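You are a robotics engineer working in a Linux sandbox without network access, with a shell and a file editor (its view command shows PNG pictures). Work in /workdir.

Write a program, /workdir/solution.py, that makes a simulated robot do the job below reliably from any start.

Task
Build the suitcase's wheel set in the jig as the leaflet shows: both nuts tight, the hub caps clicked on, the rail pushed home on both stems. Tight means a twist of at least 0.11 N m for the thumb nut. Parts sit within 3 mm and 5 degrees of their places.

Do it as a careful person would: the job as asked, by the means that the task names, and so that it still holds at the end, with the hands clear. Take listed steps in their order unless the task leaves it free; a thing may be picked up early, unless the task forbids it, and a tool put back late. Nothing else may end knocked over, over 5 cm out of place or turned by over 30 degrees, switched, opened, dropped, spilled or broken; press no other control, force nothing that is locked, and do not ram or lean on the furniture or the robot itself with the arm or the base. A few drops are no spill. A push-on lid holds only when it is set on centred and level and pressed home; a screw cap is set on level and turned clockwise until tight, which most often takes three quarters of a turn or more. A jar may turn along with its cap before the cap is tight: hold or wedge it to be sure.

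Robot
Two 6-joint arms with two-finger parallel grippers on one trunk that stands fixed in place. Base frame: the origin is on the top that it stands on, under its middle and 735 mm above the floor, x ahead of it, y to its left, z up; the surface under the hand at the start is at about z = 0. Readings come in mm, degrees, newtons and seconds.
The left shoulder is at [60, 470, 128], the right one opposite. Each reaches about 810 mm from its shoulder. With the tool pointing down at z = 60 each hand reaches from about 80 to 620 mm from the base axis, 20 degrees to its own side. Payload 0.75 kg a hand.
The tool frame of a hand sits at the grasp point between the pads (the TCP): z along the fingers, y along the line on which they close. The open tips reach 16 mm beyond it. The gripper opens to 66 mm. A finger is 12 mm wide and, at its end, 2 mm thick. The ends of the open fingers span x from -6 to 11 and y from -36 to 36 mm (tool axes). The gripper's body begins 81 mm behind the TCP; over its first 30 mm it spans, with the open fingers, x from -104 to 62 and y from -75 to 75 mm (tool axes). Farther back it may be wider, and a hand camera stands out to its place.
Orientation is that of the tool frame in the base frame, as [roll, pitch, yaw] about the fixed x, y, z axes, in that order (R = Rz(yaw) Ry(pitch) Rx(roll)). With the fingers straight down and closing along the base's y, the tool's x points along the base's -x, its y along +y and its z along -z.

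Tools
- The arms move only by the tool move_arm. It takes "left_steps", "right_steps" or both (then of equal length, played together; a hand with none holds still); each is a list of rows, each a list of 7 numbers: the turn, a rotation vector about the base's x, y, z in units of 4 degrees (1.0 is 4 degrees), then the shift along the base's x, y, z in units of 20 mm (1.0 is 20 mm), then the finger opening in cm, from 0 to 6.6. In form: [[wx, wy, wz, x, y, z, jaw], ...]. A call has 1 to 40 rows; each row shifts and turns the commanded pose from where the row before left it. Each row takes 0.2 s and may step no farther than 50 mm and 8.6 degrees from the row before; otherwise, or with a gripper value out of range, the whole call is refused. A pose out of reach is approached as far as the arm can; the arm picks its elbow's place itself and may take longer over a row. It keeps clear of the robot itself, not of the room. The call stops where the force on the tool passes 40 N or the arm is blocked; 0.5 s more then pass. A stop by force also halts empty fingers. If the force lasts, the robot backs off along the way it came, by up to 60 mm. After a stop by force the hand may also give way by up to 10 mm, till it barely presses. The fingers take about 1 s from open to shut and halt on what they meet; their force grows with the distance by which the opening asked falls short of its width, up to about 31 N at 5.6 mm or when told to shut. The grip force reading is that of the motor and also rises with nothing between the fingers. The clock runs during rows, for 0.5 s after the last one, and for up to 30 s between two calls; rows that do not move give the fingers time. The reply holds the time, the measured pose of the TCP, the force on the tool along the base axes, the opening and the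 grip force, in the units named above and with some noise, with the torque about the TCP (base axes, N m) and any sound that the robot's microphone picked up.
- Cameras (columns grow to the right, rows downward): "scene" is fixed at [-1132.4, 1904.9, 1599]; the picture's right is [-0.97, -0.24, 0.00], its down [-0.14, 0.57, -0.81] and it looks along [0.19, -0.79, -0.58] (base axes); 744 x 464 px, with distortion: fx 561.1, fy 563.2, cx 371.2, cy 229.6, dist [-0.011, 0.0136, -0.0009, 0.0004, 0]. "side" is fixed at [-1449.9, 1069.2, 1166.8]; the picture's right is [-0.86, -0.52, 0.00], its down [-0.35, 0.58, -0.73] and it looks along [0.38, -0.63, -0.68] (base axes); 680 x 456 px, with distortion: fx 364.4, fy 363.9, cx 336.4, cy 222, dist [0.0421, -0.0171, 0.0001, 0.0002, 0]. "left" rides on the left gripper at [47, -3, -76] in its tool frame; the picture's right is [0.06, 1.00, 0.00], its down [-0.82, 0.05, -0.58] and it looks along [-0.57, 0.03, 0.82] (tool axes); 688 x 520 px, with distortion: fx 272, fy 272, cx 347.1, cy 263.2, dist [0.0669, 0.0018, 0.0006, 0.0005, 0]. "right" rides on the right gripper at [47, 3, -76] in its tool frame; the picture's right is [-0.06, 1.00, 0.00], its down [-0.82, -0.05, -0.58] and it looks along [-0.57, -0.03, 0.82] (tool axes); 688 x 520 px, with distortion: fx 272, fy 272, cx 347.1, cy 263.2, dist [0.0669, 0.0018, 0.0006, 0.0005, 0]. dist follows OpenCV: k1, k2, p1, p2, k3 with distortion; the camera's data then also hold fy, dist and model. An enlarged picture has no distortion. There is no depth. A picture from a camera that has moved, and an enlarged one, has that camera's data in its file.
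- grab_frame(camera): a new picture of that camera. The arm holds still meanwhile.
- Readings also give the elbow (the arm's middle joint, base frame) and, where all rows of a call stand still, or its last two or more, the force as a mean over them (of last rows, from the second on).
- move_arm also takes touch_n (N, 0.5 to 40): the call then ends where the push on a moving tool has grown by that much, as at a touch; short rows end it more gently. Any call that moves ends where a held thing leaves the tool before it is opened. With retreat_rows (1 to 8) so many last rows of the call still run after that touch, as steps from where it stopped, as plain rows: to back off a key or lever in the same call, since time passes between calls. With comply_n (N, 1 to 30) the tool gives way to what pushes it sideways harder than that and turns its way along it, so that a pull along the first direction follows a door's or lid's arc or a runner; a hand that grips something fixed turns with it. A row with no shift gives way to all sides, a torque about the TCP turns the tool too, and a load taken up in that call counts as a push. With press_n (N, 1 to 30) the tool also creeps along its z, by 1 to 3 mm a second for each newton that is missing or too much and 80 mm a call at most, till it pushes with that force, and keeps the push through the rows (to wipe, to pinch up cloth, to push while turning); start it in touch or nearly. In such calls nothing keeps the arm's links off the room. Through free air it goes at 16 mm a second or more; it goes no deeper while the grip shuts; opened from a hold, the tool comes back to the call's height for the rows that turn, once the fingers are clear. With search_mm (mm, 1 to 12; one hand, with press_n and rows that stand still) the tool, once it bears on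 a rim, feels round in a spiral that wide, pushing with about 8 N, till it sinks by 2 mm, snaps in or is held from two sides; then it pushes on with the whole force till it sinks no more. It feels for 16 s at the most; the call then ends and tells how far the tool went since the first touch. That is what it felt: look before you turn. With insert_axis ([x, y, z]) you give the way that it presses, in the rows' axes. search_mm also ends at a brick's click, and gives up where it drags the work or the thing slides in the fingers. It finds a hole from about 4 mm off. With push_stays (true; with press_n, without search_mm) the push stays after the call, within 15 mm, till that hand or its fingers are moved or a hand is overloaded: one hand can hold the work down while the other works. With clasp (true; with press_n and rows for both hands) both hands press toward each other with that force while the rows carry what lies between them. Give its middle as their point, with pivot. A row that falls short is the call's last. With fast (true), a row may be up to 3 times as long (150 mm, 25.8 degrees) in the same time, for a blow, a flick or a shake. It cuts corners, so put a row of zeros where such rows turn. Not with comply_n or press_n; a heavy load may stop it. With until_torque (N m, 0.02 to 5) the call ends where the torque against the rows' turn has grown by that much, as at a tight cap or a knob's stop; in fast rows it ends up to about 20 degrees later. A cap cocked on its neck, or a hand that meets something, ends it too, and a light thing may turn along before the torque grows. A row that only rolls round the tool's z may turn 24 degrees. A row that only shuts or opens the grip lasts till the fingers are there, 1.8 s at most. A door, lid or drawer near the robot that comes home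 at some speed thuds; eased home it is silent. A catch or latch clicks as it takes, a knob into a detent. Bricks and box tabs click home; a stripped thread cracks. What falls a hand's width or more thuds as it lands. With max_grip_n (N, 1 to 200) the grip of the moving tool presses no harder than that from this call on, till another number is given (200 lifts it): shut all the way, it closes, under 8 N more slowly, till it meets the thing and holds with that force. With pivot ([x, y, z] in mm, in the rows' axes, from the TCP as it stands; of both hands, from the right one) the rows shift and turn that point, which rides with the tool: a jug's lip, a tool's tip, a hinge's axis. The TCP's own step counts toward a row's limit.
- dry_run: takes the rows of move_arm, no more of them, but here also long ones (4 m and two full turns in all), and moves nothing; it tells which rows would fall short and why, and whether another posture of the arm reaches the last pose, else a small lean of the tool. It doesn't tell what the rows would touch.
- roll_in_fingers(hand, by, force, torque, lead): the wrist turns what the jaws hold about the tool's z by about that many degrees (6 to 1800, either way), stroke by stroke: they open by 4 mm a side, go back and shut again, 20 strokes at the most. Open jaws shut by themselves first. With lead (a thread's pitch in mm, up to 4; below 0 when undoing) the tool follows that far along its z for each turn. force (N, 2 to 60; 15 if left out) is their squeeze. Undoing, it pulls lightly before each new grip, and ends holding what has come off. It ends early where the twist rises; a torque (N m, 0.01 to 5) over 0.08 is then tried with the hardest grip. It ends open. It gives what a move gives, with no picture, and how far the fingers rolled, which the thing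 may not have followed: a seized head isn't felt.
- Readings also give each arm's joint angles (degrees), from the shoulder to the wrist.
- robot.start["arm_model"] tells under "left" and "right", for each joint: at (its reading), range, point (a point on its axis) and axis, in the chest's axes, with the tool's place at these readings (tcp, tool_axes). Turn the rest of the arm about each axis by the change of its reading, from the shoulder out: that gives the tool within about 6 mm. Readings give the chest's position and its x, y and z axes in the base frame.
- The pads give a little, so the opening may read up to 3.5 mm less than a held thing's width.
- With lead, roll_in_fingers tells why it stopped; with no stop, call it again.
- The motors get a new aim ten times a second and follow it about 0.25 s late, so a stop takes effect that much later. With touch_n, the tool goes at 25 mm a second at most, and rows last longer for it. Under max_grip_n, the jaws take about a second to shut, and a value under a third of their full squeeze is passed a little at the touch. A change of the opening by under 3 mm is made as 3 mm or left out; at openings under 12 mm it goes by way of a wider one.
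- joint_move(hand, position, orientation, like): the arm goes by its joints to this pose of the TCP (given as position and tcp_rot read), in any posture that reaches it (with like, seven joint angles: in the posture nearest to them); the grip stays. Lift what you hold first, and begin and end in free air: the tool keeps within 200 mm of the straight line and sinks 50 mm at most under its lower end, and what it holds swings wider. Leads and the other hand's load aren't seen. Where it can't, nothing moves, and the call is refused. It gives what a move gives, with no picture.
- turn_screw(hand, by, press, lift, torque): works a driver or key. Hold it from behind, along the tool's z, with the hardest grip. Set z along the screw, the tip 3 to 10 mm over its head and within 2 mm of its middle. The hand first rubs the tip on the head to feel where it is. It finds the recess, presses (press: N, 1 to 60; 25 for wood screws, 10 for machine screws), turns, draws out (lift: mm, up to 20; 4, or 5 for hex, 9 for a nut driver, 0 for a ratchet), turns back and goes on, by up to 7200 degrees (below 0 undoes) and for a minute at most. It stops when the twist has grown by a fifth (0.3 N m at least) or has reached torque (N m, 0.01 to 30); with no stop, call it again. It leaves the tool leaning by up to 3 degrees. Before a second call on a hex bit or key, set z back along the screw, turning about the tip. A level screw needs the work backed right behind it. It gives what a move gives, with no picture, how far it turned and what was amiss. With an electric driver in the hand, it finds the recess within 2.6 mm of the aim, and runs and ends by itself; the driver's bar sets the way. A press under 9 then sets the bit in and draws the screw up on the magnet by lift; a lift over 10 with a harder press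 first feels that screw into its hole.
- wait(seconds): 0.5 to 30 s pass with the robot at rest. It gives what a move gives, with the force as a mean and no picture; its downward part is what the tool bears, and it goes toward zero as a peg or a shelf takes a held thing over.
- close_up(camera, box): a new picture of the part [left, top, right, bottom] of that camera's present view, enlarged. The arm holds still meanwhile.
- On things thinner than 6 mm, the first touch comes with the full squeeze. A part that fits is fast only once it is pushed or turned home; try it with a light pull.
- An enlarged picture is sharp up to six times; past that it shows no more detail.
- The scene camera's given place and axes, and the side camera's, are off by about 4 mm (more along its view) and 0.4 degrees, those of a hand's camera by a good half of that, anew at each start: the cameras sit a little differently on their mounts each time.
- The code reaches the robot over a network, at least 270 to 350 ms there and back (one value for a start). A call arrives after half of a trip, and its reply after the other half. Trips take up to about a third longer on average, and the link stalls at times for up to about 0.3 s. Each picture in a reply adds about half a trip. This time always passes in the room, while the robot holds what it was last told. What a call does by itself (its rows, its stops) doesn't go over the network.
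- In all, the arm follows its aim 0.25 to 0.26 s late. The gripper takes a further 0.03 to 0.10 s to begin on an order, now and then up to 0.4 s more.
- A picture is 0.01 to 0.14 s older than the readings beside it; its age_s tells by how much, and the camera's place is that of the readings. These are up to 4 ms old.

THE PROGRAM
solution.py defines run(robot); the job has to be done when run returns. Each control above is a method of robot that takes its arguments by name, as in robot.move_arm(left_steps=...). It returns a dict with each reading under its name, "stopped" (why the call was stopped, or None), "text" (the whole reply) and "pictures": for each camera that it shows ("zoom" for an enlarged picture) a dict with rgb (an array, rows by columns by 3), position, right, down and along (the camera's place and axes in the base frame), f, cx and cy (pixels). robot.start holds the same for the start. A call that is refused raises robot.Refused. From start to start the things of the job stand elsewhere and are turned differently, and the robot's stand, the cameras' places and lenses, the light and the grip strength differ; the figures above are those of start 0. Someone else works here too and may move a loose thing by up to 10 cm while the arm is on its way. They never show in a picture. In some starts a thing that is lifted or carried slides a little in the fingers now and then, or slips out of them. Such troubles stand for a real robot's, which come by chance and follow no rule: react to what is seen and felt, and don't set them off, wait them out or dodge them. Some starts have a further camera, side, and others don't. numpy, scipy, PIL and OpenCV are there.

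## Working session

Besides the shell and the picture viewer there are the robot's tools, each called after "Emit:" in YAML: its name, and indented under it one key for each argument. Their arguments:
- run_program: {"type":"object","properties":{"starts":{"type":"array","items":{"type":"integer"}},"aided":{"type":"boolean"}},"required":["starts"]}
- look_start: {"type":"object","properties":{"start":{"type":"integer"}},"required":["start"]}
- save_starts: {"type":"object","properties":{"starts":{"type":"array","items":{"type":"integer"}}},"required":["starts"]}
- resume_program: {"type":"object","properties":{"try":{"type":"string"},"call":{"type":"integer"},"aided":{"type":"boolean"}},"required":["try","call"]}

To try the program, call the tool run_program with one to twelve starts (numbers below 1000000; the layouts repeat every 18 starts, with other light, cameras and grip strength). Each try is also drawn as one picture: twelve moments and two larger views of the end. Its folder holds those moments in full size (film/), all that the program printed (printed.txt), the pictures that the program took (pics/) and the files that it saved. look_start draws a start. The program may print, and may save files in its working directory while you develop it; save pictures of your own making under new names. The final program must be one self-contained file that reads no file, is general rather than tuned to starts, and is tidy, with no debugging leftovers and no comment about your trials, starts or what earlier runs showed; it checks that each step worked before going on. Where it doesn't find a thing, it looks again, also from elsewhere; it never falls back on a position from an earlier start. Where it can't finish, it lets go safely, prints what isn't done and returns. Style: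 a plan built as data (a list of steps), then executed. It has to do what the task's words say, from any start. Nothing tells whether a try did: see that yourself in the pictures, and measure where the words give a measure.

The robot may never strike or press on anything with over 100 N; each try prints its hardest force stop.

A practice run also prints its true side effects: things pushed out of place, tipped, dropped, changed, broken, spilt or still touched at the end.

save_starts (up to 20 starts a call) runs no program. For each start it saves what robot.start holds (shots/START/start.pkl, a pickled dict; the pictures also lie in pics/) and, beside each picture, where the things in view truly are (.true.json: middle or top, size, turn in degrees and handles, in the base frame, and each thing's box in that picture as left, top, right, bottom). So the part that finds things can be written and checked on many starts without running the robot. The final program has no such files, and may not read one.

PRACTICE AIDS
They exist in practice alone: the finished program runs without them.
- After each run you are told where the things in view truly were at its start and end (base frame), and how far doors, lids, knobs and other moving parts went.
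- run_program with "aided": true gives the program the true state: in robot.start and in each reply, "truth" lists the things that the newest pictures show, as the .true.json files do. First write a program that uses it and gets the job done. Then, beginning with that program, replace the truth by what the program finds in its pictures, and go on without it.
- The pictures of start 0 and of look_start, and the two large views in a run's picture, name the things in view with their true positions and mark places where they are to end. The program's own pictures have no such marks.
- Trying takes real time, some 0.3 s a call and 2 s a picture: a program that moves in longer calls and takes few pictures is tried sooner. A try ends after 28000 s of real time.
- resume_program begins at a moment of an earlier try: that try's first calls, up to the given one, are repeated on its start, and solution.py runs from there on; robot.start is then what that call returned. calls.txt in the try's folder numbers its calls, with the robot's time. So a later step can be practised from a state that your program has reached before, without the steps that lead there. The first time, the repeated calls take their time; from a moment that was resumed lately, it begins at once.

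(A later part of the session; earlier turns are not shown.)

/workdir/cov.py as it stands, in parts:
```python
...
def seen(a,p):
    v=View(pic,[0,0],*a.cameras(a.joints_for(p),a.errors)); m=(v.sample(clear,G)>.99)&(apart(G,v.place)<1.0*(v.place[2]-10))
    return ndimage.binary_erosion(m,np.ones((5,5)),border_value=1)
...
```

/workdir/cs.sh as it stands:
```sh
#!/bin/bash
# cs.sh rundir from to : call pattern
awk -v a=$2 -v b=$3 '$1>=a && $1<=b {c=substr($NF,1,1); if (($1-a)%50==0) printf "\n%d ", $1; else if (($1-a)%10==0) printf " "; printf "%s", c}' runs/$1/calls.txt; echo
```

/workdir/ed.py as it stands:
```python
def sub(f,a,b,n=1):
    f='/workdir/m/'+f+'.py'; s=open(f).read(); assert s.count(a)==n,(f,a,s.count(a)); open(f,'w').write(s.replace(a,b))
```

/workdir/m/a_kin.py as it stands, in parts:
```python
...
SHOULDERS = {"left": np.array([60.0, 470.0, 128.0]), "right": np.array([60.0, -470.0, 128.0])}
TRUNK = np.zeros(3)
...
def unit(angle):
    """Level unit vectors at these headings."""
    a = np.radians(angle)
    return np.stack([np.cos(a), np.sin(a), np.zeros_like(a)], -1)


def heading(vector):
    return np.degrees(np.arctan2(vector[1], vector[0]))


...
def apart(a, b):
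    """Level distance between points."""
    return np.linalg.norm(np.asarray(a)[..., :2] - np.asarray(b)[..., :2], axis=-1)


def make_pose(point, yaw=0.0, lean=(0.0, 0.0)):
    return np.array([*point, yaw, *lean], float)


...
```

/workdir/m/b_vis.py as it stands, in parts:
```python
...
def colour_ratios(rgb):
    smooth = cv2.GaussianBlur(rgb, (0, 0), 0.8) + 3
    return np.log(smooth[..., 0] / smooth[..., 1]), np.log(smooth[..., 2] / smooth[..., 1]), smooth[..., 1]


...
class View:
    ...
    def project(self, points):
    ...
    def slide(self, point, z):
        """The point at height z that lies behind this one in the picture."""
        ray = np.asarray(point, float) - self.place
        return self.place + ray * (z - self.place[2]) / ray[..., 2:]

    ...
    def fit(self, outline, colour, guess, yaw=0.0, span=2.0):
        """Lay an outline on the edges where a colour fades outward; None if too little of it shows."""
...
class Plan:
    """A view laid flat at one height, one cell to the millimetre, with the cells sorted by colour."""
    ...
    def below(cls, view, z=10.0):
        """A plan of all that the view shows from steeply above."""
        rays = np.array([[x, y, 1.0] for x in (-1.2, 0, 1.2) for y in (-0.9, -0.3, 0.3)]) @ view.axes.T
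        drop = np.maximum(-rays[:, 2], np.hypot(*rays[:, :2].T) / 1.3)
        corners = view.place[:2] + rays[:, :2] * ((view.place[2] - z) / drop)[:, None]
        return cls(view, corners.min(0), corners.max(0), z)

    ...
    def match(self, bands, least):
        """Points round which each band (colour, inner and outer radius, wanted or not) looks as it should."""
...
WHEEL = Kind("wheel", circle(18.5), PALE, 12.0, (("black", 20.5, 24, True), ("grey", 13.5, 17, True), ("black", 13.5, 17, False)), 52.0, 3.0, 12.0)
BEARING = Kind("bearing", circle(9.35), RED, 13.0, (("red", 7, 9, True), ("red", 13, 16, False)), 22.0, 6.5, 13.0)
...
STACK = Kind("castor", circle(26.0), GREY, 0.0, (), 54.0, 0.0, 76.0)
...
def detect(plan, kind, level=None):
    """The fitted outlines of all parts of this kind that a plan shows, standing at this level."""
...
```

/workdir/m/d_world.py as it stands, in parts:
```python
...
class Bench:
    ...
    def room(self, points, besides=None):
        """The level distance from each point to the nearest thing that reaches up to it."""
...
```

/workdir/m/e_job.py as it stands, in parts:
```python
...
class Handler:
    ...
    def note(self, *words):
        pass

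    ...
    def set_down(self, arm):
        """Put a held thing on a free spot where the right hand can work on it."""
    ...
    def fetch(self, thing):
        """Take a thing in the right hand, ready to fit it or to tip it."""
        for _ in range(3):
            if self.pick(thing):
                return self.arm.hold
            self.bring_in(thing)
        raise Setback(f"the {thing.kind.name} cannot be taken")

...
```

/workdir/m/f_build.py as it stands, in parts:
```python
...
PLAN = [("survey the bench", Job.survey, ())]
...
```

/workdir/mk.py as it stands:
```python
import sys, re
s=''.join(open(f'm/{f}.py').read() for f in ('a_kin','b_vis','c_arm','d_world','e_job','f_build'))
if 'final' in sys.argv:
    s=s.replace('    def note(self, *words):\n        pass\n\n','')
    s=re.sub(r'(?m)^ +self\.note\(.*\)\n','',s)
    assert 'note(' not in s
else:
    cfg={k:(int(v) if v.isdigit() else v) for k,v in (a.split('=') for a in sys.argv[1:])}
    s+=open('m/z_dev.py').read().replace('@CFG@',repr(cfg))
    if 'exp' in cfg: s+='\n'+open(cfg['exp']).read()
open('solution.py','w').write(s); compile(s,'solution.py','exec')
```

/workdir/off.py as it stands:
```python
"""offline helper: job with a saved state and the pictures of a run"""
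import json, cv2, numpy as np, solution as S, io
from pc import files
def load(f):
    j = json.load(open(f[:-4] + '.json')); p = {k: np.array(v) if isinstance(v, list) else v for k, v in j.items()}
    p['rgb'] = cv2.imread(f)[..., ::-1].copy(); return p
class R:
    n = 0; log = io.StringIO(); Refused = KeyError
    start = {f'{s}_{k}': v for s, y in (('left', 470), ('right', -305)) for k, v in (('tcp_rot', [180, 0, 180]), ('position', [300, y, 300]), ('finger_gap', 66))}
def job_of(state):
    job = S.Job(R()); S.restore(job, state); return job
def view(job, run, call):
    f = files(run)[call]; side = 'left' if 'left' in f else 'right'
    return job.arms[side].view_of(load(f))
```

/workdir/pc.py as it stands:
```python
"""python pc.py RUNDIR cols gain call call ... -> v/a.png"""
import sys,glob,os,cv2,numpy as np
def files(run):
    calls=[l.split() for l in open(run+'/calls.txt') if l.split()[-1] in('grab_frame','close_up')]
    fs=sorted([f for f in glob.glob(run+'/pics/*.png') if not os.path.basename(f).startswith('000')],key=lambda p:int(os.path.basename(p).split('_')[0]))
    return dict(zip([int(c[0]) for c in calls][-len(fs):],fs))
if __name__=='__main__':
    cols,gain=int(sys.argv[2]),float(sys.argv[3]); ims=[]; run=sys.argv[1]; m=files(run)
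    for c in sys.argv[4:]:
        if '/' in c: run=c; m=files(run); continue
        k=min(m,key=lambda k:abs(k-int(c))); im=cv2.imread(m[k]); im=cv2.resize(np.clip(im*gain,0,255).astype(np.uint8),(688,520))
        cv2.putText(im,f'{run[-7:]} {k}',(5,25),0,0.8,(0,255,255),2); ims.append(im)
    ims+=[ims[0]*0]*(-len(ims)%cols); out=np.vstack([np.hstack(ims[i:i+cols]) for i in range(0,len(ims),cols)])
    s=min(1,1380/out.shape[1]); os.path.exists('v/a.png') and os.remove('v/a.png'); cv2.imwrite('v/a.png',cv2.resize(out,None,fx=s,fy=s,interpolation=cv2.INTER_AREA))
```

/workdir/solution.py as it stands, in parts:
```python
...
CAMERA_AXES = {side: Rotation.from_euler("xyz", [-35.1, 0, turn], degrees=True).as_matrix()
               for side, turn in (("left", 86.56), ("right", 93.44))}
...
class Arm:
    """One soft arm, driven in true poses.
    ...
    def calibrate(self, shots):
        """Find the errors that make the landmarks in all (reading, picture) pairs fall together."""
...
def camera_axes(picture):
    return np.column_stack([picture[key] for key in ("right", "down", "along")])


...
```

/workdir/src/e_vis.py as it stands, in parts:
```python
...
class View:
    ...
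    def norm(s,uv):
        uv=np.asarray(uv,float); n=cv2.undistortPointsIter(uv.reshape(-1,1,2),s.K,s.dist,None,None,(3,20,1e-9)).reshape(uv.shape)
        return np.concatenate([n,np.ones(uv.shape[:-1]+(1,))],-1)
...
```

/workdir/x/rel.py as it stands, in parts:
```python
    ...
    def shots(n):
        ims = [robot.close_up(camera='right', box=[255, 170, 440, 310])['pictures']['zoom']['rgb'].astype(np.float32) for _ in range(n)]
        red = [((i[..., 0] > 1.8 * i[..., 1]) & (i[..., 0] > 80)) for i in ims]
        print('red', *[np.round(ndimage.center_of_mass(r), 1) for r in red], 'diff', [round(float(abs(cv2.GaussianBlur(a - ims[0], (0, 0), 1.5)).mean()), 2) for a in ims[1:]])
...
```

Emit:
run_program:
  starts: [226]

```text
start 226: the program ran to its end; ended at 264 s after 128 calls; force stops 0; side effects: none; picture: runs/073_start226/film.png
truly, at the start (base frame, mm): wheel axle middle [222.0, -358.0, 31.0], turned -36.0 degrees; wheel bearing middle [250.0, 50.0, 7.0], turned 28.0 degrees; suitcase wheel middle [51.0, -179.0, 6.0], turned 111.0 degrees; wheel bearing middle [120.0, -99.0, 7.0], turned -84.0 degrees; suitcase wheel middle [567.0, 81.0, 6.0], turned -108.0 degrees; castor leg middle [458.0, -199.0, 7.0], turned -19.0 degrees; wheel washer middle [304.0, -419.0, 20.0], turned -74.0 degrees; wheel axle middle [476.0, -455.0, 31.0], turned 164.0 degrees; suitcase wheel middle [116.0, 46.0, 6.0], turned 100.0 degrees; wheel bearing middle [21.0, -302.0, 7.0], turned -58.0 degrees; suitcase wheel middle [306.0, 143.0, 6.0], turned 179.0 degrees; castor leg middle [425.0, 3.0, 7.0], turned -129.0 degrees; wheel washer middle [321.0, -479.0, 20.0], turned -74.0 degrees; castor rail middle [225.0, -142.0, 22.0], turned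 -90.0 degrees; thumb nut middle [167.0, -51.0, 5.0], turned 29.0 degrees; hub cap middle [541.0, -488.0, 6.0], turned -94.0 degrees
truly, at the end (base frame, mm): wheel axle middle [375.0, -244.0, 43.0], turned -92.0 degrees; wheel bearing middle [250.0, 50.0, 7.0], turned 28.0 degrees; suitcase wheel middle [51.0, -179.0, 6.0], turned 111.0 degrees; wheel bearing middle [120.0, -99.0, 7.0], turned -84.0 degrees; suitcase wheel middle [567.0, 81.0, 6.0], turned -108.0 degrees; castor leg middle [458.0, -199.0, 7.0], turned -19.0 degrees; wheel washer middle [304.0, -419.0, 20.0], turned -74.0 degrees; wheel axle middle [476.0, -455.0, 31.0], turned 164.0 degrees; wheel bearing middle [124.0, -168.0, 7.0], turned 91.0 degrees; suitcase wheel middle [116.0, 46.0, 6.0], turned 100.0 degrees; wheel bearing middle [21.0, -302.0, 7.0], turned -58.0 degrees; suitcase wheel middle [306.0, 143.0, 6.0], turned 179.0 degrees; castor leg middle [425.0, 3.0, 7.0], turned -129.0 degrees; wheel washer middle [321.0, -479.0, 20.0], turned -74.0 degrees; castor rail middle [225.0, -142.0, 22.0], turned -90.0 degrees; thumb nut middle [167.0, -51.0, 5.0], turned 29.0 degrees
DONE
```

```bash
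cd /workdir && head -8 runs/073_start226/log.txt | cut -c1-900; cat > t_226.py <<'EOF'
from off import *
job = job_of('runs/073_start226/state1.pkl.gz'); run = 'runs/072_start226'; m = files(run)
P = np.array([21., -302, 13])
for c in m:
    if c > 75 and not 678 < c < 704 or 'right' not in m[c]: continue
    v = view(job, run, c); plan = S.Plan.below(v); px = v.project(P)
    cell = (P - plan.corner)[:2].astype(int); seen = plan.seen[tuple(cell)] if np.all(cell >= 0) and np.all(cell < plan.seen.shape) else None
    out = [(lv, f.centre.round().tolist(), round(float(f.growth), 2), round(float(f.share), 2)) for lv in (0, 18) for f in S.detect(plan, S.BEARING, lv) if c > 100 or lv == 0 and S.apart(f.centre, P) < 20]
    print(c, v.place.round(), px.round(), 'seen', seen, 'slant', round(float(S.apart(P, v.place) / (v.place[2] - 10)), 2), out)
EOF
python t_226.py
```

```text
== 0 survey the bench (call 0, t 0, cpu 1)
32 calibrated left 34 0.03 [ 0.01 -0.54 0.26 -4.98 -2.52 2.45 -0.32 0.35 -3.33 0.02 -0.34 0.39 0.06]
86 calibrated right 72 0.04 [-0. -0.34 0.02 -0.8 0.12 -1.63 0.86 -1.07 1.51 0.02 -0.14 -0.05 0.38]
86 aligned [ 1.3 -0.55] 142
86 jig [ 338.4 -179.62 18. ] -0.79 ((cap 186.00 -491.00) (axle 223.00 -361.00) (washer 304.00 -423.00) (washer 320.00 -483.00) (wheel 55.00 -179.00) (bearing 128.00 -169.00) (nut 416.00 -384.00) (rail 229.00 -145.00) (bearing 125.00 -101.00) (axle 475.00 -461.00) (nut 172.00 -55.00) (cap 539.00 -494.00) (leg 466.00 -173.00) (wheel 123.00 43.00) (bearing 257.00 46.00) (leg 460.00 -19.00) (wheel 312.00 139.00) (wheel 573.00 75.00) (castor 378.00 -249.00) (castor 380.00 -99.00))
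== 1 axle 1 in its pocket (call 86, t 159, cpu 56)
  #87 dry_run: every row is in reach
87 grasp axle right 0.00 [33.87 0. 0. ]
36 [ 313. -418.  337.] [ 788. -214.] seen None slant 0.96 []
38 [ 292. -419.  335.] [ 622. -274.] seen None slant 0.91 []
40 [  69. -255.  333.] [246. 105.] seen True slant 0.21 []
42 [ 137. -201.  334.] [307.  57.] seen True slant 0.48 []
45 [ 207. -119.  333.] [ -40. -259.] seen False slant 0.81 []
47 [320. -99. 342.] [679. 276.] seen False slant 1.09 []
49 [ 264. -220.  336.] [548. 159.] seen True slant 0.79 []
51 [ 101. -347.  337.] [429. 253.] seen False slant 0.28 []
54 [ 314. -442.  336.] [682. 442.] seen None slant 1.0 []
56 [ 458. -329.  341.] [771. 471.] seen None slant 1.32 []
58 [ 466. -201.  340.] [907. 375.] seen None slant 1.38 []
60 [ 388. -165.  230.] [1296.  270.] seen None slant 1.78 []
62 [ 262. -190.  212.] [ 10000. -10000.] seen None slant 1.31 []
65 [271. -82. 188.] [-10000. -10000.] seen None slant 1.87 []
68 [ 375. -288.  200.] [ 10000. -10000.] seen None slant 1.87 []
70 [ 250. -248.  224.] [-18. -92.] seen None slant 1.1 []
73 [ 379. -280.  205.] [-10000. -10000.] seen None slant 1.84 []
75 [ 329. -287.  229.] [ 96. 141.] seen None slant 1.41 []
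680 [312. -95. 336.] [687. 265.] seen False slant 1.09 [(18, [385.0, -265.0, 31.0], 1.1, 0.81)]
682 [ 403. -311.  185.] [881. 278.] seen None slant 2.18 []
686 [ 392. -258.  251.] [ 10000. -10000.] seen None slant 1.55 []
688 [ 374. -258.  251.] [644. 281.] seen None slant 1.47 []
690 [ 392. -276.  248.] [-848. -452.] seen None slant 1.56 []
693 [ 373. -268.  253.] [333. 370.] seen None slant 1.46 []
695 [ 353. -277.  193.] [-10000. -10000.] seen None slant 1.82 []
699 [ 259. -196.  310.] [-10000. -10000.] seen None slant 0.87 []
701 [ 372. -281.  202.] [ 10000. -10000.] seen None slant 1.83 []
703 [313. -98. 339.] [682. 266.] seen False slant 1.08 [(18, [384.0, -265.0, 31.0], 1.0, 0.81)]
```

```bash
cd /workdir && cat > t_226b.py <<'EOF'
from off import *
job = job_of('runs/073_start226/state1.pkl.gz'); run = 'runs/072_start226'; m = files(run)
P = np.array([24., -302, 13]); ims = []
for c in (40, 42, 49, 51):
    v = view(job, run, c); plan = S.Plan.below(v); px = v.project(P).astype(int)
    crop = np.clip(v.rgb, 0, 255).astype(np.uint8)[max(px[1] - 30, 0):px[1] + 30, px[0] - 30:px[0] + 30, ::-1]
    ims.append(cv2.resize(crop, (340, 340), interpolation=cv2.INTER_NEAREST))
    print(c, 'match', [p.round().tolist() for p in plan.match(S.BEARING.bands, 0.45) if S.apart(p, P) < 25], [p.round().tolist() for p in plan.match(S.BEARING.bands, 0.2) if S.apart(p, P) < 25])
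    for p in plan.match(S.BEARING.bands, 0.1):
        if S.apart(p, P) < 25: print('   ', v.fit(S.BEARING.outline, S.BEARING.colour, v.slide(p, 13), 0, 2.5))
    a, b, l = S.colour_ratios(v.rgb); w = a[px[1] - 14:px[1] + 14, px[0] - 14:px[0] + 14]; print('   a max', w.max().round(2))
cv2.imwrite('v/b.png', np.hstack(ims))
EOF
python t_226b.py
```

```text
40 match [] []
    Fit(centre=array([  23.62, -302.67,   13.  ]), yaw=np.float64(-2.4209109281587616e-13), growth=np.float64(-0.08121559997169933), share=np.float64(1.0), contrast=np.float64(29.671541236024083))
   a max 0.43
42 match [] []
   a max 0.35
49 match [] []
   a max 0.31
51 match [] []
   a max 0.34
```

View /workdir/v/b.png

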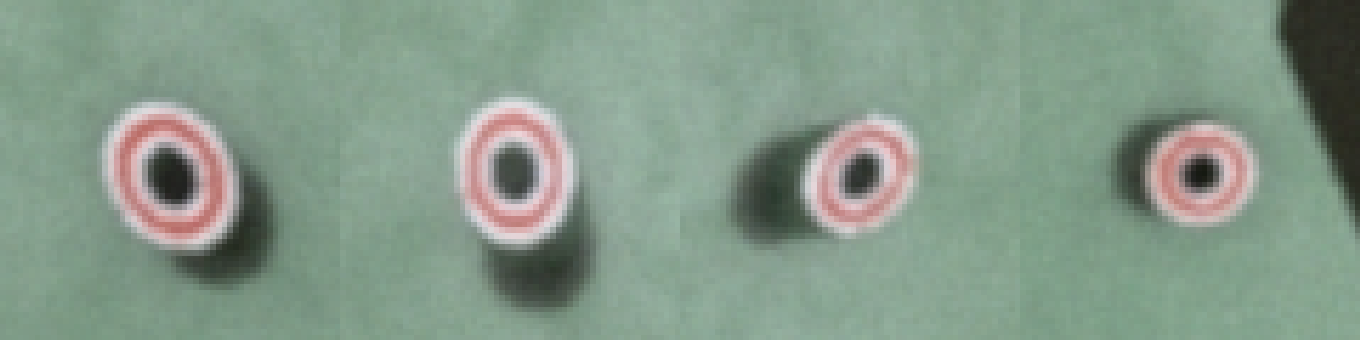

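```bash
cd /workdir && nproc && free -g | head -2 && ls -d runs/*_start2[0-3][0-9] | awk -F'[/_]' '{print $2}' | sort | uniq -c | awk '$1>5' && ls runs/072_start230/pics | head -8 && cat runs/072_start230/pics/$(ls runs/072_start230/pics | grep json | sed -n 6p); df -h . | tail -1
```

```text
2
               total        used        free      shared  buff/cache   available
Mem:               3           0           3           0           0           3
     12 049
     12 062
     12 072
000_left.json
000_left.png
000_right.json
000_right.png
000_scene.json
000_scene.png
000_side.json
000_side.png
{"position": [191.8, 254.6, 334.5], "right": [0.1601, 0.9592, -0.2334], "down": [0.9521, -0.0876, 0.2929], "along": [0.2604, -0.2691, -0.9272], "f": 272.0, "cx": 347.1, "cy": 263.2, "fy": 272.0, "dist": [0.0669, 0.0018, 0.0006, 0.0005, 0], "model": "radial", "age_s": 0.044}/dev/vda        252G  9.6G   72G  12% /
```

```bash
cd /workdir && cp solution.py dev_copy.py && cat > cal_all.py <<'EOF'
"""calibrate the arms offline from the survey pictures of final runs -> cal/RUN.pkl"""
import sys, glob, os, pickle, json, cv2, numpy as np
import dev_copy as S
from pc import files
cv2.setNumThreads(1)
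def load(f):
    j = json.load(open(f[:-4] + '.json')); p = {k: np.array(v) if isinstance(v, list) else v for k, v in j.items()}
    p['rgb'] = cv2.imread(f)[..., ::-1].copy(); return p
class R:
    start = {f'{s}_{k}': v for s, y in (('left', 470), ('right', -305)) for k, v in (('tcp_rot', [180, 0, 180]), ('position', [300, y, 300]), ('finger_gap', 66))}
os.makedirs('cal', exist_ok=True)
runs = sorted(glob.glob('runs/049_start2*') + glob.glob('runs/062_start2*') + glob.glob('runs/072_start2*'))[::-1]
for run in runs[int(sys.argv[1])::2]:
    fs = list(files(run).values())[:35]; out = {}
    for side in ('left', 'right'):
        arm = S.Arm(R(), side); shots = []
        mine = [f for f in fs if side in f]
        for f in mine:
            p = load(f); u, _, v = np.linalg.svd(S.camera_axes(p)); axes = u @ v @ S.CAMERA_AXES[side].T
            shots.append(((p['position'] - axes @ arm.mount, axes), p))
        misfit = arm.calibrate(shots)[2]
        out[side] = dict(files=mine, errors=arm.errors, cast=arm.cast, mount=arm.mount, skew=arm.skew, misfit=misfit)
    pickle.dump(out, open(f'cal/{os.path.basename(run)}.pkl', 'wb')); print(run, [round(o['misfit'], 2) for o in out.values()], flush=True)
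EOF
(OMP_NUM_THREADS=1 nohup python cal_all.py 0 > cal0.log 2>&1 &); (OMP_NUM_THREADS=1 nohup python cal_all.py 1 > cal1.log 2>&1 &); ./cs.sh 072_start235 86 1474
```

```text
86 gdmmgmmmmm cmjmcmmmmm mmmmmmmmmm cmcmjmgmmm mmmmmcmjmc
136 mmmmmmmmmm mmmmmmmmmm jmcmmmmmmm mmmmmmmmmj mcmmmmmmmm
186 mmmmmmmmmm mmjmcmmmmm mmmmmmmmmm mmmmmjmcmm mmmmmmmmmm
236 mmmmmmmjmc mmmmmmmmmm mmmmmmjmcm mmmmmmmmmm mmmjmcmmmm
286 mmmmmmmmmm mmmmmdmjmm mmmmmmmdmg mjmgmgmgmj mgmgmdmgmm
336 mmmjmmmmmm mmjmgmmmmm mmmmmmmmmm mmmmjmgmgm mmmcmjmcmm
386 mmmmmmmmmm mmmjmcmmmm mmmmmmmmmm mmmcmcdmjm gmmmmmmmmm
436 cdmjmgmmcm mmmmmmmmmm mmmmmmmmcm mmmmmmmmmc dmgmmmmmmc
486 mjmcmmmmmm mmmmmmmmmm cmcdmjmgmm mmmmcdmjmm mmmmmdmgmm
536 mmmmmmmcdm jmgmmcmmmm mmmmmmmmcm mmmmmmmmmm mcdmgmmmmm
586 mmmcmjmcmd mmmmmmmmmm jdmgmmmmcm mmjdmgmmmm mcmmcmmmmm
636 mmmmmmmmmm mcmcmjmjmg mmmmmmcdmj mmmmmmmmjm dmgmmgjmmm
686 mmmmcmmcmm mmmmmmmmmm cmcmjmmgmm mmcdmjmmmm mmmmjmdmgm
736 jmgdmgmmgm mmmmmmcmjm cmmmmmmmmm mmmmmcmcmj mmgmmmmcdm
786 jmmmmmmmmm dmgmmmmmmm cmjmgmmcmm mmmmmmmmmm mmcmmmmmmm
836 mmcmgmmmmm mcmjmcmmmm mmmmmmmmmc mcmjmgmmmm mmmmcmjmmm
886 mmmmmmjmgm mmmmcdmjmm mmmmmmjmdj mgmmmmcmjm gmmcmmmmmm
936 mmmmmmmmcm mmmmmmmmmm mmmcmgmmmm cmjmcmmmmm mmmmmmmmmm
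986 cmcmjmgmmm mmcmjmcmmm mmmmmmmmmc mjmgmmmmmm mmmcmjmcmm
1036 mmmmmmmmmc dmjmgmmmmm mjdddddddd dddmgmmmmm mddddddddd
1086 dddddddddd ddmgmmmmmd dddmmmjddd dddddddddd dddddddddd
1136 dmgmmmmmdd mmmjdddddd dddddddddd dddddddddd dddmgmmmmm
1186 mmmmcmjmcm mmmmmmmmmm mmmmmmmmmm mmmmmmmmmm mmmmmmmmmm
1236 mmmmmmmmmm mmmmmmmmmm mmmmcmcmjm gmmmmmcmmc mmmmmmmmmm
1286 mmmmmmmmmm mmmmmmmmmm mmmmmmmmmm mmmmmmmmmm mmmmmmmmmm
1336 cmcdmjmgmm mmmmmmmmcm jmcmmmmmmm mmmmmmmmmm mmmmmmmmmj
1386 mgmmmmmmmm mcmjmcmmmm mmmmmmmmmm mmmmmmdmjm gmmmmmmmmm
1436 mjmmmmmmmm mmmmjmgmmm mmmmmmmmmm mmmmjmgmm
```

```bash
cd /workdir && python pc.py runs/072_start235 4 1.2 134 157 177 284 304 306 313 316 1051 1069 1099 1138
```

```text
(no output)
```

View /workdir/v/a.png

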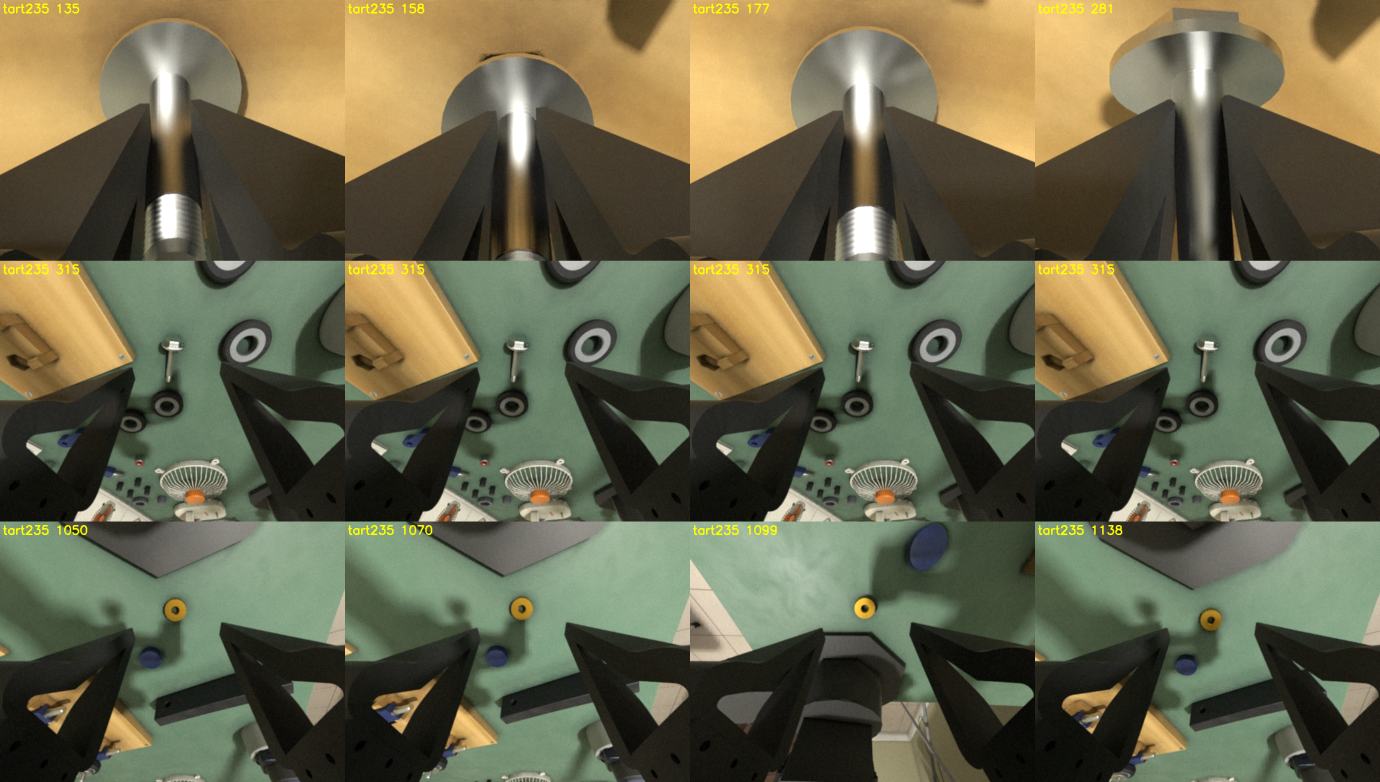

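```bash
cd /workdir && ls x | tr '\n' ' '; cat > x/e_near.py <<'EOF'
def near_part(job):
    thing = min(job.bench.things, key=lambda t: apart(t.foot, SHOULDERS['right']))
    job.note('target', thing.kind.name, thing.foot, apart(thing.foot, SHOULDERS['right']))
    job.fetch(thing); job.set_down(job.arm)
PLAN[1:] = [('near part', near_part, ())]
EOF
python mk.py exp=x/e_near.py; cat cal0.log cal1.log
```

```text
e1.py e2.py e3.py e30.py e31.py e57.py e58.py e_cap.py e_edge.py e_edge2.py e_forget.py e_rel.py e_resurvey.py once.py peek.py reach.py rel.py rel_cycles.py rel_head.py s1.py s2.py runs/072_start235 [np.float64(0.04), np.float64(0.04)]
runs/072_start234 [np.float64(0.02), np.float64(0.05)]
```

Emit:
run_program:
  starts: [235,217]

```text
start 235: the program ran to its end; ended at 230 s after 108 calls; force stops 0; side effects: none; picture: runs/074_start235/film.png
truly, at the start (base frame, mm): wheel axle middle [221.0, -328.0, 31.0], turned -161.0 degrees; wheel bearing middle [371.0, 163.0, 7.0], turned 47.0 degrees; suitcase wheel middle [126.0, -14.0, 6.0], turned -64.0 degrees; wheel bearing middle [558.0, 96.0, 7.0], turned 67.0 degrees; suitcase wheel middle [249.0, 36.0, 6.0], turned -1.0 degrees; castor leg middle [471.0, 173.0, 7.0], turned -148.0 degrees; wheel washer middle [352.0, -370.0, 20.0], turned -88.0 degrees; wheel axle middle [413.0, -328.0, 31.0], turned -58.0 degrees; wheel bearing middle [478.0, -231.0, 7.0], turned 75.0 degrees; suitcase wheel middle [129.0, -104.0, 6.0], turned 32.0 degrees; wheel bearing middle [450.0, -14.0, 7.0], turned -155.0 degrees; suitcase wheel middle [323.0, 49.0, 6.0], turned -96.0 degrees; castor leg middle [427.0, 49.0, 7.0], turned -107.0 degrees; wheel washer middle [354.0, -432.0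, 20.0], turned -88.0 degrees; castor rail middle [86.0, -185.0, 22.0], turned -173.0 degrees; thumb nut middle [97.0, -331.0, 5.0], turned 45.0 degrees
truly, at the end (base frame, mm): wheel axle middle [221.0, -328.0, 31.0], turned -161.0 degrees; wheel bearing middle [371.0, 163.0, 7.0], turned 47.0 degrees; suitcase wheel middle [126.0, -14.0, 6.0], turned -64.0 degrees; suitcase wheel middle [249.0, 36.0, 6.0], turned -1.0 degrees; castor leg middle [471.0, 173.0, 7.0], turned -148.0 degrees; wheel washer middle [352.0, -370.0, 20.0], turned -88.0 degrees; wheel axle middle [413.0, -328.0, 31.0], turned -58.0 degrees; wheel bearing middle [478.0, -231.0, 7.0], turned 75.0 degrees; suitcase wheel middle [129.0, -104.0, 6.0], turned 32.0 degrees; wheel bearing middle [450.0, -14.0, 7.0], turned -155.0 degrees; suitcase wheel middle [323.0, 49.0, 6.0], turned -96.0 degrees; castor leg middle [427.0, 49.0, 7.0], turned -107.0 degrees; wheel washer middle [354.0, -432.0, 20.0], turned -88.0 degrees; castor rail middle [86.0, -185.0, 22.0], turned -173.0 degrees; thumb nut middle [200.0, -227.0, 5.0], turned 31.0 degrees; hub cap middle [429.0, -392.0, 6.0], turned -135.0 degrees
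DONE

start 217: the program ran to its end; ended at 228 s after 108 calls; force stops 0; side effects: none; picture: runs/074_start217/film.png
truly, at the start (base frame, mm): wheel axle middle [221.0, -328.0, 31.0], turned -161.0 degrees; suitcase wheel middle [126.0, -14.0, 6.0], turned -64.0 degrees; wheel bearing middle [558.0, 96.0, 7.0], turned 67.0 degrees; suitcase wheel middle [249.0, 36.0, 6.0], turned -1.0 degrees; castor leg middle [471.0, 173.0, 7.0], turned -148.0 degrees; wheel washer middle [352.0, -370.0, 20.0], turned -88.0 degrees; wheel axle middle [413.0, -328.0, 31.0], turned -58.0 degrees; wheel bearing middle [478.0, -231.0, 7.0], turned 75.0 degrees; suitcase wheel middle [129.0, -104.0, 6.0], turned 32.0 degrees; wheel bearing middle [450.0, -14.0, 7.0], turned -155.0 degrees; suitcase wheel middle [323.0, 49.0, 6.0], turned -96.0 degrees; castor leg middle [427.0, 49.0, 7.0], turned -107.0 degrees; wheel washer middle [354.0, -432.0, 20.0], turned -88.0 degrees; castor rail middle [86.0, -185.0, 22.0], turned -173.0 degrees; hub cap middle [429.0, -392.0, 6.0], turned -135.0 degrees; thumb nut middle [480.0, -172.0, 5.0], turned 163.0 degrees
truly, at the end (base frame, mm): wheel axle middle [221.0, -328.0, 31.0], turned -161.0 degrees; wheel bearing middle [371.0, 163.0, 7.0], turned 47.0 degrees; suitcase wheel middle [126.0, -14.0, 6.0], turned -64.0 degrees; wheel bearing middle [558.0, 96.0, 7.0], turned 67.0 degrees; suitcase wheel middle [249.0, 36.0, 6.0], turned -1.0 degrees; castor leg middle [471.0, 173.0, 7.0], turned -148.0 degrees; wheel washer middle [352.0, -370.0, 20.0], turned -88.0 degrees; wheel axle middle [413.0, -328.0, 31.0], turned -58.0 degrees; wheel bearing middle [478.0, -231.0, 7.0], turned 75.0 degrees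; suitcase wheel middle [129.0, -104.0, 6.0], turned 32.0 degrees; wheel bearing middle [450.0, -14.0, 7.0], turned -155.0 degrees; suitcase wheel middle [323.0, 49.0, 6.0], turned -96.0 degrees; castor leg middle [427.0, 49.0, 7.0], turned -107.0 degrees; wheel washer middle [354.0, -432.0, 20.0], turned -88.0 degrees; castor rail middle [86.0, -185.0, 22.0], turned -173.0 degrees; thumb nut middle [199.0, -229.0, 5.0], turned 30.0 degrees
DONE
```

```bash
cd /workdir && for r in 074_start235 074_start217; do sed -n '6,40p' runs/$r/log.txt | cut -c1-260; grep -h '^right' runs/$r/moves.txt | awk '$2>88 && $2<100' | cut -d' ' -f2,9-20; done; sed -n 1044,1075p runs/072_start235/calls.txt | awk '{printf "%s:%s%s ", $1, $2, substr($4,1,1)}'
```

```text
== 1 near part (call 86, t 160, cpu 59)
86 target nut [ 101.5 -327.5 0. ] 148.42
  #87 dry_run: every row is in reach
87 grasp nut right 1.58 [73.77 0. 0. ]
90 sight nut [ 101.25 -327.49 0. ] 0.24 -0.00 -0.01 1.00
94 at grasp [ 0.53 1.73 3.24 0.23 1.6 -0.46]
95 gap 24.40 [ 0.31 0.85 2.51 -0.17 1.3 -0.38]
96 measure nut z -0.00 ([-0.01 0.4 0. ] 0.00 -0.15 0.96 16.24)
96 set down [ 204.53 -223.38 20.66 59.66 1.16 -0.68] -2.91 209
DONE
89 75.081 -35.405 149.482 -3.438 67.237 2.715 74.772 -34.969 149.486 -3.416 67.105 2.639
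91 74.815 -26.972 156.797 -3.309 51.449 2.679 74.824 -26.536 156.812 -3.099 51.241 2.4
92 74.872 -25.575 158.368 -3.302 46.658 2.34 74.824 -25.209 158.455 -3.099 46.283 2.4
93 74.852 -25.471 158.691 -3.319 46.331 2.345 74.824 -23.231 158.455 -3.099 46.283 2.4
94 74.887 -25.511 158.795 -3.323 46.267 2.386 74.824 -21.885 158.455 -3.099 46.283 2.4
95 74.872 -25.298 158.838 -3.321 46.328 2.767 74.824 -21.885 158.455 -3.099 46.283 2.4
97 75.556 -43.323 140.544 -3.193 79.211 2.753 75.202 -42.545 140.325 -3.061 80.325 2.4
99 60.672 -8.183 127.329 -3.557 60.749 2.613 60.581 -8.09 127.27 -3.468 60.509 2.505
== 1 near part (call 86, t 158, cpu 58)
86 target nut [ 101.11 -327.35 0. ] 148.45
  #87 dry_run: every row is in reach
87 grasp nut right 1.58 [73.92 0. 0. ]
90 sight nut [ 101.13 -327.41 0. ] 0.06 -0.00 -0.08 1.00
94 at grasp [ 0.44 1.56 2.9 0.04 1.06 -0.44]
95 gap 24.40 [ 0.24 1.86 2.7 0.04 1.06 -0.44]
96 measure nut z -0.00 ([-0.15 0.77 0. ] 0.00 -0.13 0.90 20.99)
96 set down [ 204.85 -222.89 20.86 59.66 0.98 -0.57] -2.98 209
DONE
89 75.08 -35.472 149.266 -3.422 67.452 3.296 74.999 -34.952 149.424 -3.471 67.091 3.089
91 74.799 -26.763 156.644 -3.43 51.502 2.836 74.999 -26.459 156.845 -3.471 51.227 2.835
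92 75.347 -25.503 158.302 -3.587 46.699 3.41 75.099 -25.211 158.552 -3.471 46.27 3.041
93 75.182 -24.976 158.474 -3.58 46.593 3.244 75.099 -23.184 158.552 -3.471 46.27 3.041
94 75.162 -24.977 158.528 -3.583 46.54 3.229 75.099 -22.001 158.552 -3.471 46.27 3.041
95 75.269 -24.869 158.508 -3.588 46.456 3.343 75.099 -22.001 158.552 -3.471 46.27 3.041
97 75.845 -42.3 140.128 -3.282 79.218 2.96 75.79 -42.056 140.173 -3.304 80.26 3.041
99 60.607 -8.015 126.954 -3.532 61.278 3.007 60.594 -7.859 127.06 -3.502 60.777 2.895
1044:1898.8m 1045:1899.2c 1046:1899.8d 1047:1901.7m 1048:1902.8j 1049:1906.8m 1050:1907.2g 1051:1909.4m 1052:1911.1m 1053:1912.5m 1054:1914.6m 1055:1916.1m 1056:1918.5m 1057:1919.7j 1058:1920.1d 1059:1920.5d 1060:1920.8d 1061:1921.2d 1062:1921.6d 1063:1922.0d 1064:1922.3d 1065:1922.7d 1066:1923.0d 1067:1923.4d 1068:1923.8d 1069:1925.9m 1070:1926.3g 1071:1928.5m 1072:1930.1m 1073:1931.7m 1074:1933.7m 1075:1935.2m 
```

```bash
cd /workdir && cat > x/look_at.py <<'EOF'
import numpy as np
def run(robot):
    r = robot.wait(seconds=1)
    print({k: r[k] for k in r if k.startswith('right_')})
    P = np.array(r['right_position']) + [-10, -40, 70]
    for cam in ('scene', 'side'):
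        try: p = robot.grab_frame(camera=cam)['pictures'][cam]
        except robot.Refused: continue
        d = P - p['position']; x = p['cx'] + p['f'] * (d @ p['right']) / (d @ p['along']); y = p['cy'] + p['f'] * (d @ p['down']) / (d @ p['along'])
        h = p['f'] * 170 / np.linalg.norm(d)
        robot.close_up(camera=cam, box=[int(x - 1.4 * h), int(y - h), int(x + 1.4 * h), int(y + h)])
    robot.grab_frame(camera='right')
EOF
cp x/look_at.py solution.py
```

```text
(no output)
```

Emit:
resume_program:
  try: "074_start235"
  call: 94

```text
start 235: the program ran to its end; ended at 209 s after 6 calls; force stops 0; side effects: none; picture: runs/075_start235/film.png
truly, at the start (base frame, mm): wheel axle middle [221.0, -328.0, 31.0], turned -161.0 degrees; wheel bearing middle [371.0, 163.0, 7.0], turned 47.0 degrees; suitcase wheel middle [126.0, -14.0, 6.0], turned -64.0 degrees; wheel bearing middle [558.0, 96.0, 7.0], turned 67.0 degrees; suitcase wheel middle [249.0, 36.0, 6.0], turned -1.0 degrees; castor leg middle [471.0, 173.0, 7.0], turned -148.0 degrees; wheel washer middle [352.0, -370.0, 20.0], turned -88.0 degrees; wheel axle middle [413.0, -328.0, 31.0], turned -58.0 degrees; wheel bearing middle [478.0, -231.0, 7.0], turned 75.0 degrees; suitcase wheel middle [129.0, -104.0, 6.0], turned 32.0 degrees; wheel bearing middle [450.0, -14.0, 7.0], turned -155.0 degrees; suitcase wheel middle [323.0, 49.0, 6.0], turned -96.0 degrees; castor leg middle [427.0, 49.0, 7.0], turned -107.0 degrees; wheel washer middle [354.0, -432.0, 20.0], turned -88.0 degrees; castor rail middle [86.0, -185.0, 22.0], turned -173.0 degrees; thumb nut middle [97.0, -331.0, 5.0], turned 45.0 degrees
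truly, at the end (base frame, mm): wheel axle middle [221.0, -328.0, 31.0], turned -161.0 degrees; wheel bearing middle [371.0, 163.0, 7.0], turned 47.0 degrees; suitcase wheel middle [126.0, -14.0, 6.0], turned -64.0 degrees; wheel bearing middle [558.0, 96.0, 7.0], turned 67.0 degrees; suitcase wheel middle [249.0, 36.0, 6.0], turned -1.0 degrees; castor leg middle [471.0, 173.0, 7.0], turned -148.0 degrees; wheel washer middle [352.0, -370.0, 20.0], turned -88.0 degrees; wheel axle middle [413.0, -328.0, 31.0], turned -58.0 degrees; wheel bearing middle [478.0, -231.0, 7.0], turned 75.0 degrees; suitcase wheel middle [129.0, -104.0, 6.0], turned 32.0 degrees; wheel bearing middle [450.0, -14.0, 7.0], turned -155.0 degrees; suitcase wheel middle [323.0, 49.0, 6.0], turned -96.0 degrees; castor leg middle [427.0, 49.0, 7.0], turned -107.0 degrees; wheel washer middle [354.0, -432.0, 20.0], turned -88.0 degrees; castor rail middle [86.0, -185.0, 22.0], turned -173.0 degrees; thumb nut middle [97.0, -331.0, 5.0], turned 45.0 degrees
{'right_position': [105.6, -332.9, 18.9], 'right_tcp_rot': [-177.6, 0.4, -105.2], 'right_contact_force': [0.8, -1.2, 4.7], 'right_mean force': [0.39, -1.49, 4.22], 'right_wrist_torque': [-0.14, -0.02, 0.0], 'right_finger_gap': 42.0, 'right_finger_force': 0.1, 'right_joint angles': [74.9, -25.5, 0.0, 158.8, -3.3, 46.4, 2.3], 'right_elbow': [40.1, -543.1, 424.8]}
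```

```bash
cd /workdir && cat > p1.py <<'EOF'
from ed import sub
sub('e_job', '''        if apart(pose, TRUNK) < 200:
            pose = pose - make_pose(margin * unit(heading(pose)))
''', '''        for body in (TRUNK, SHOULDERS[arm.side]):
            if apart(pose, body) < 200:
                pose = pose - make_pose(margin * unit(heading(pose[:3] - body)))
''')
sub('e_job', '''        if any(apart(point, t.foot) < 15 for t in others if (kind, t.kind) != (WHEEL, BEARING)):
            return False
        if kind.solids and bench.room(view.slide(point, level + np.arange(3, 80, 12)[:, None]), thing).min() < 0:
            return False
''', '''        sightline = view.slide(point, level + np.arange(3, 80, 12)[:, None])
        if any(apart(sightline if t.kind is STACK else point, t.foot).min() < 15 for t in others if (kind, t.kind) != (WHEEL, BEARING)):
            return False
        if kind.solids and bench.room(sightline, thing).min() < 0:
            return False
''')
EOF
python p1.py; rm p1.py; python mk.py exp=x/e_near.py; wc -l cal0.log cal1.log
```

```text
  14 cal0.log
  14 cal1.log
  28 total
```

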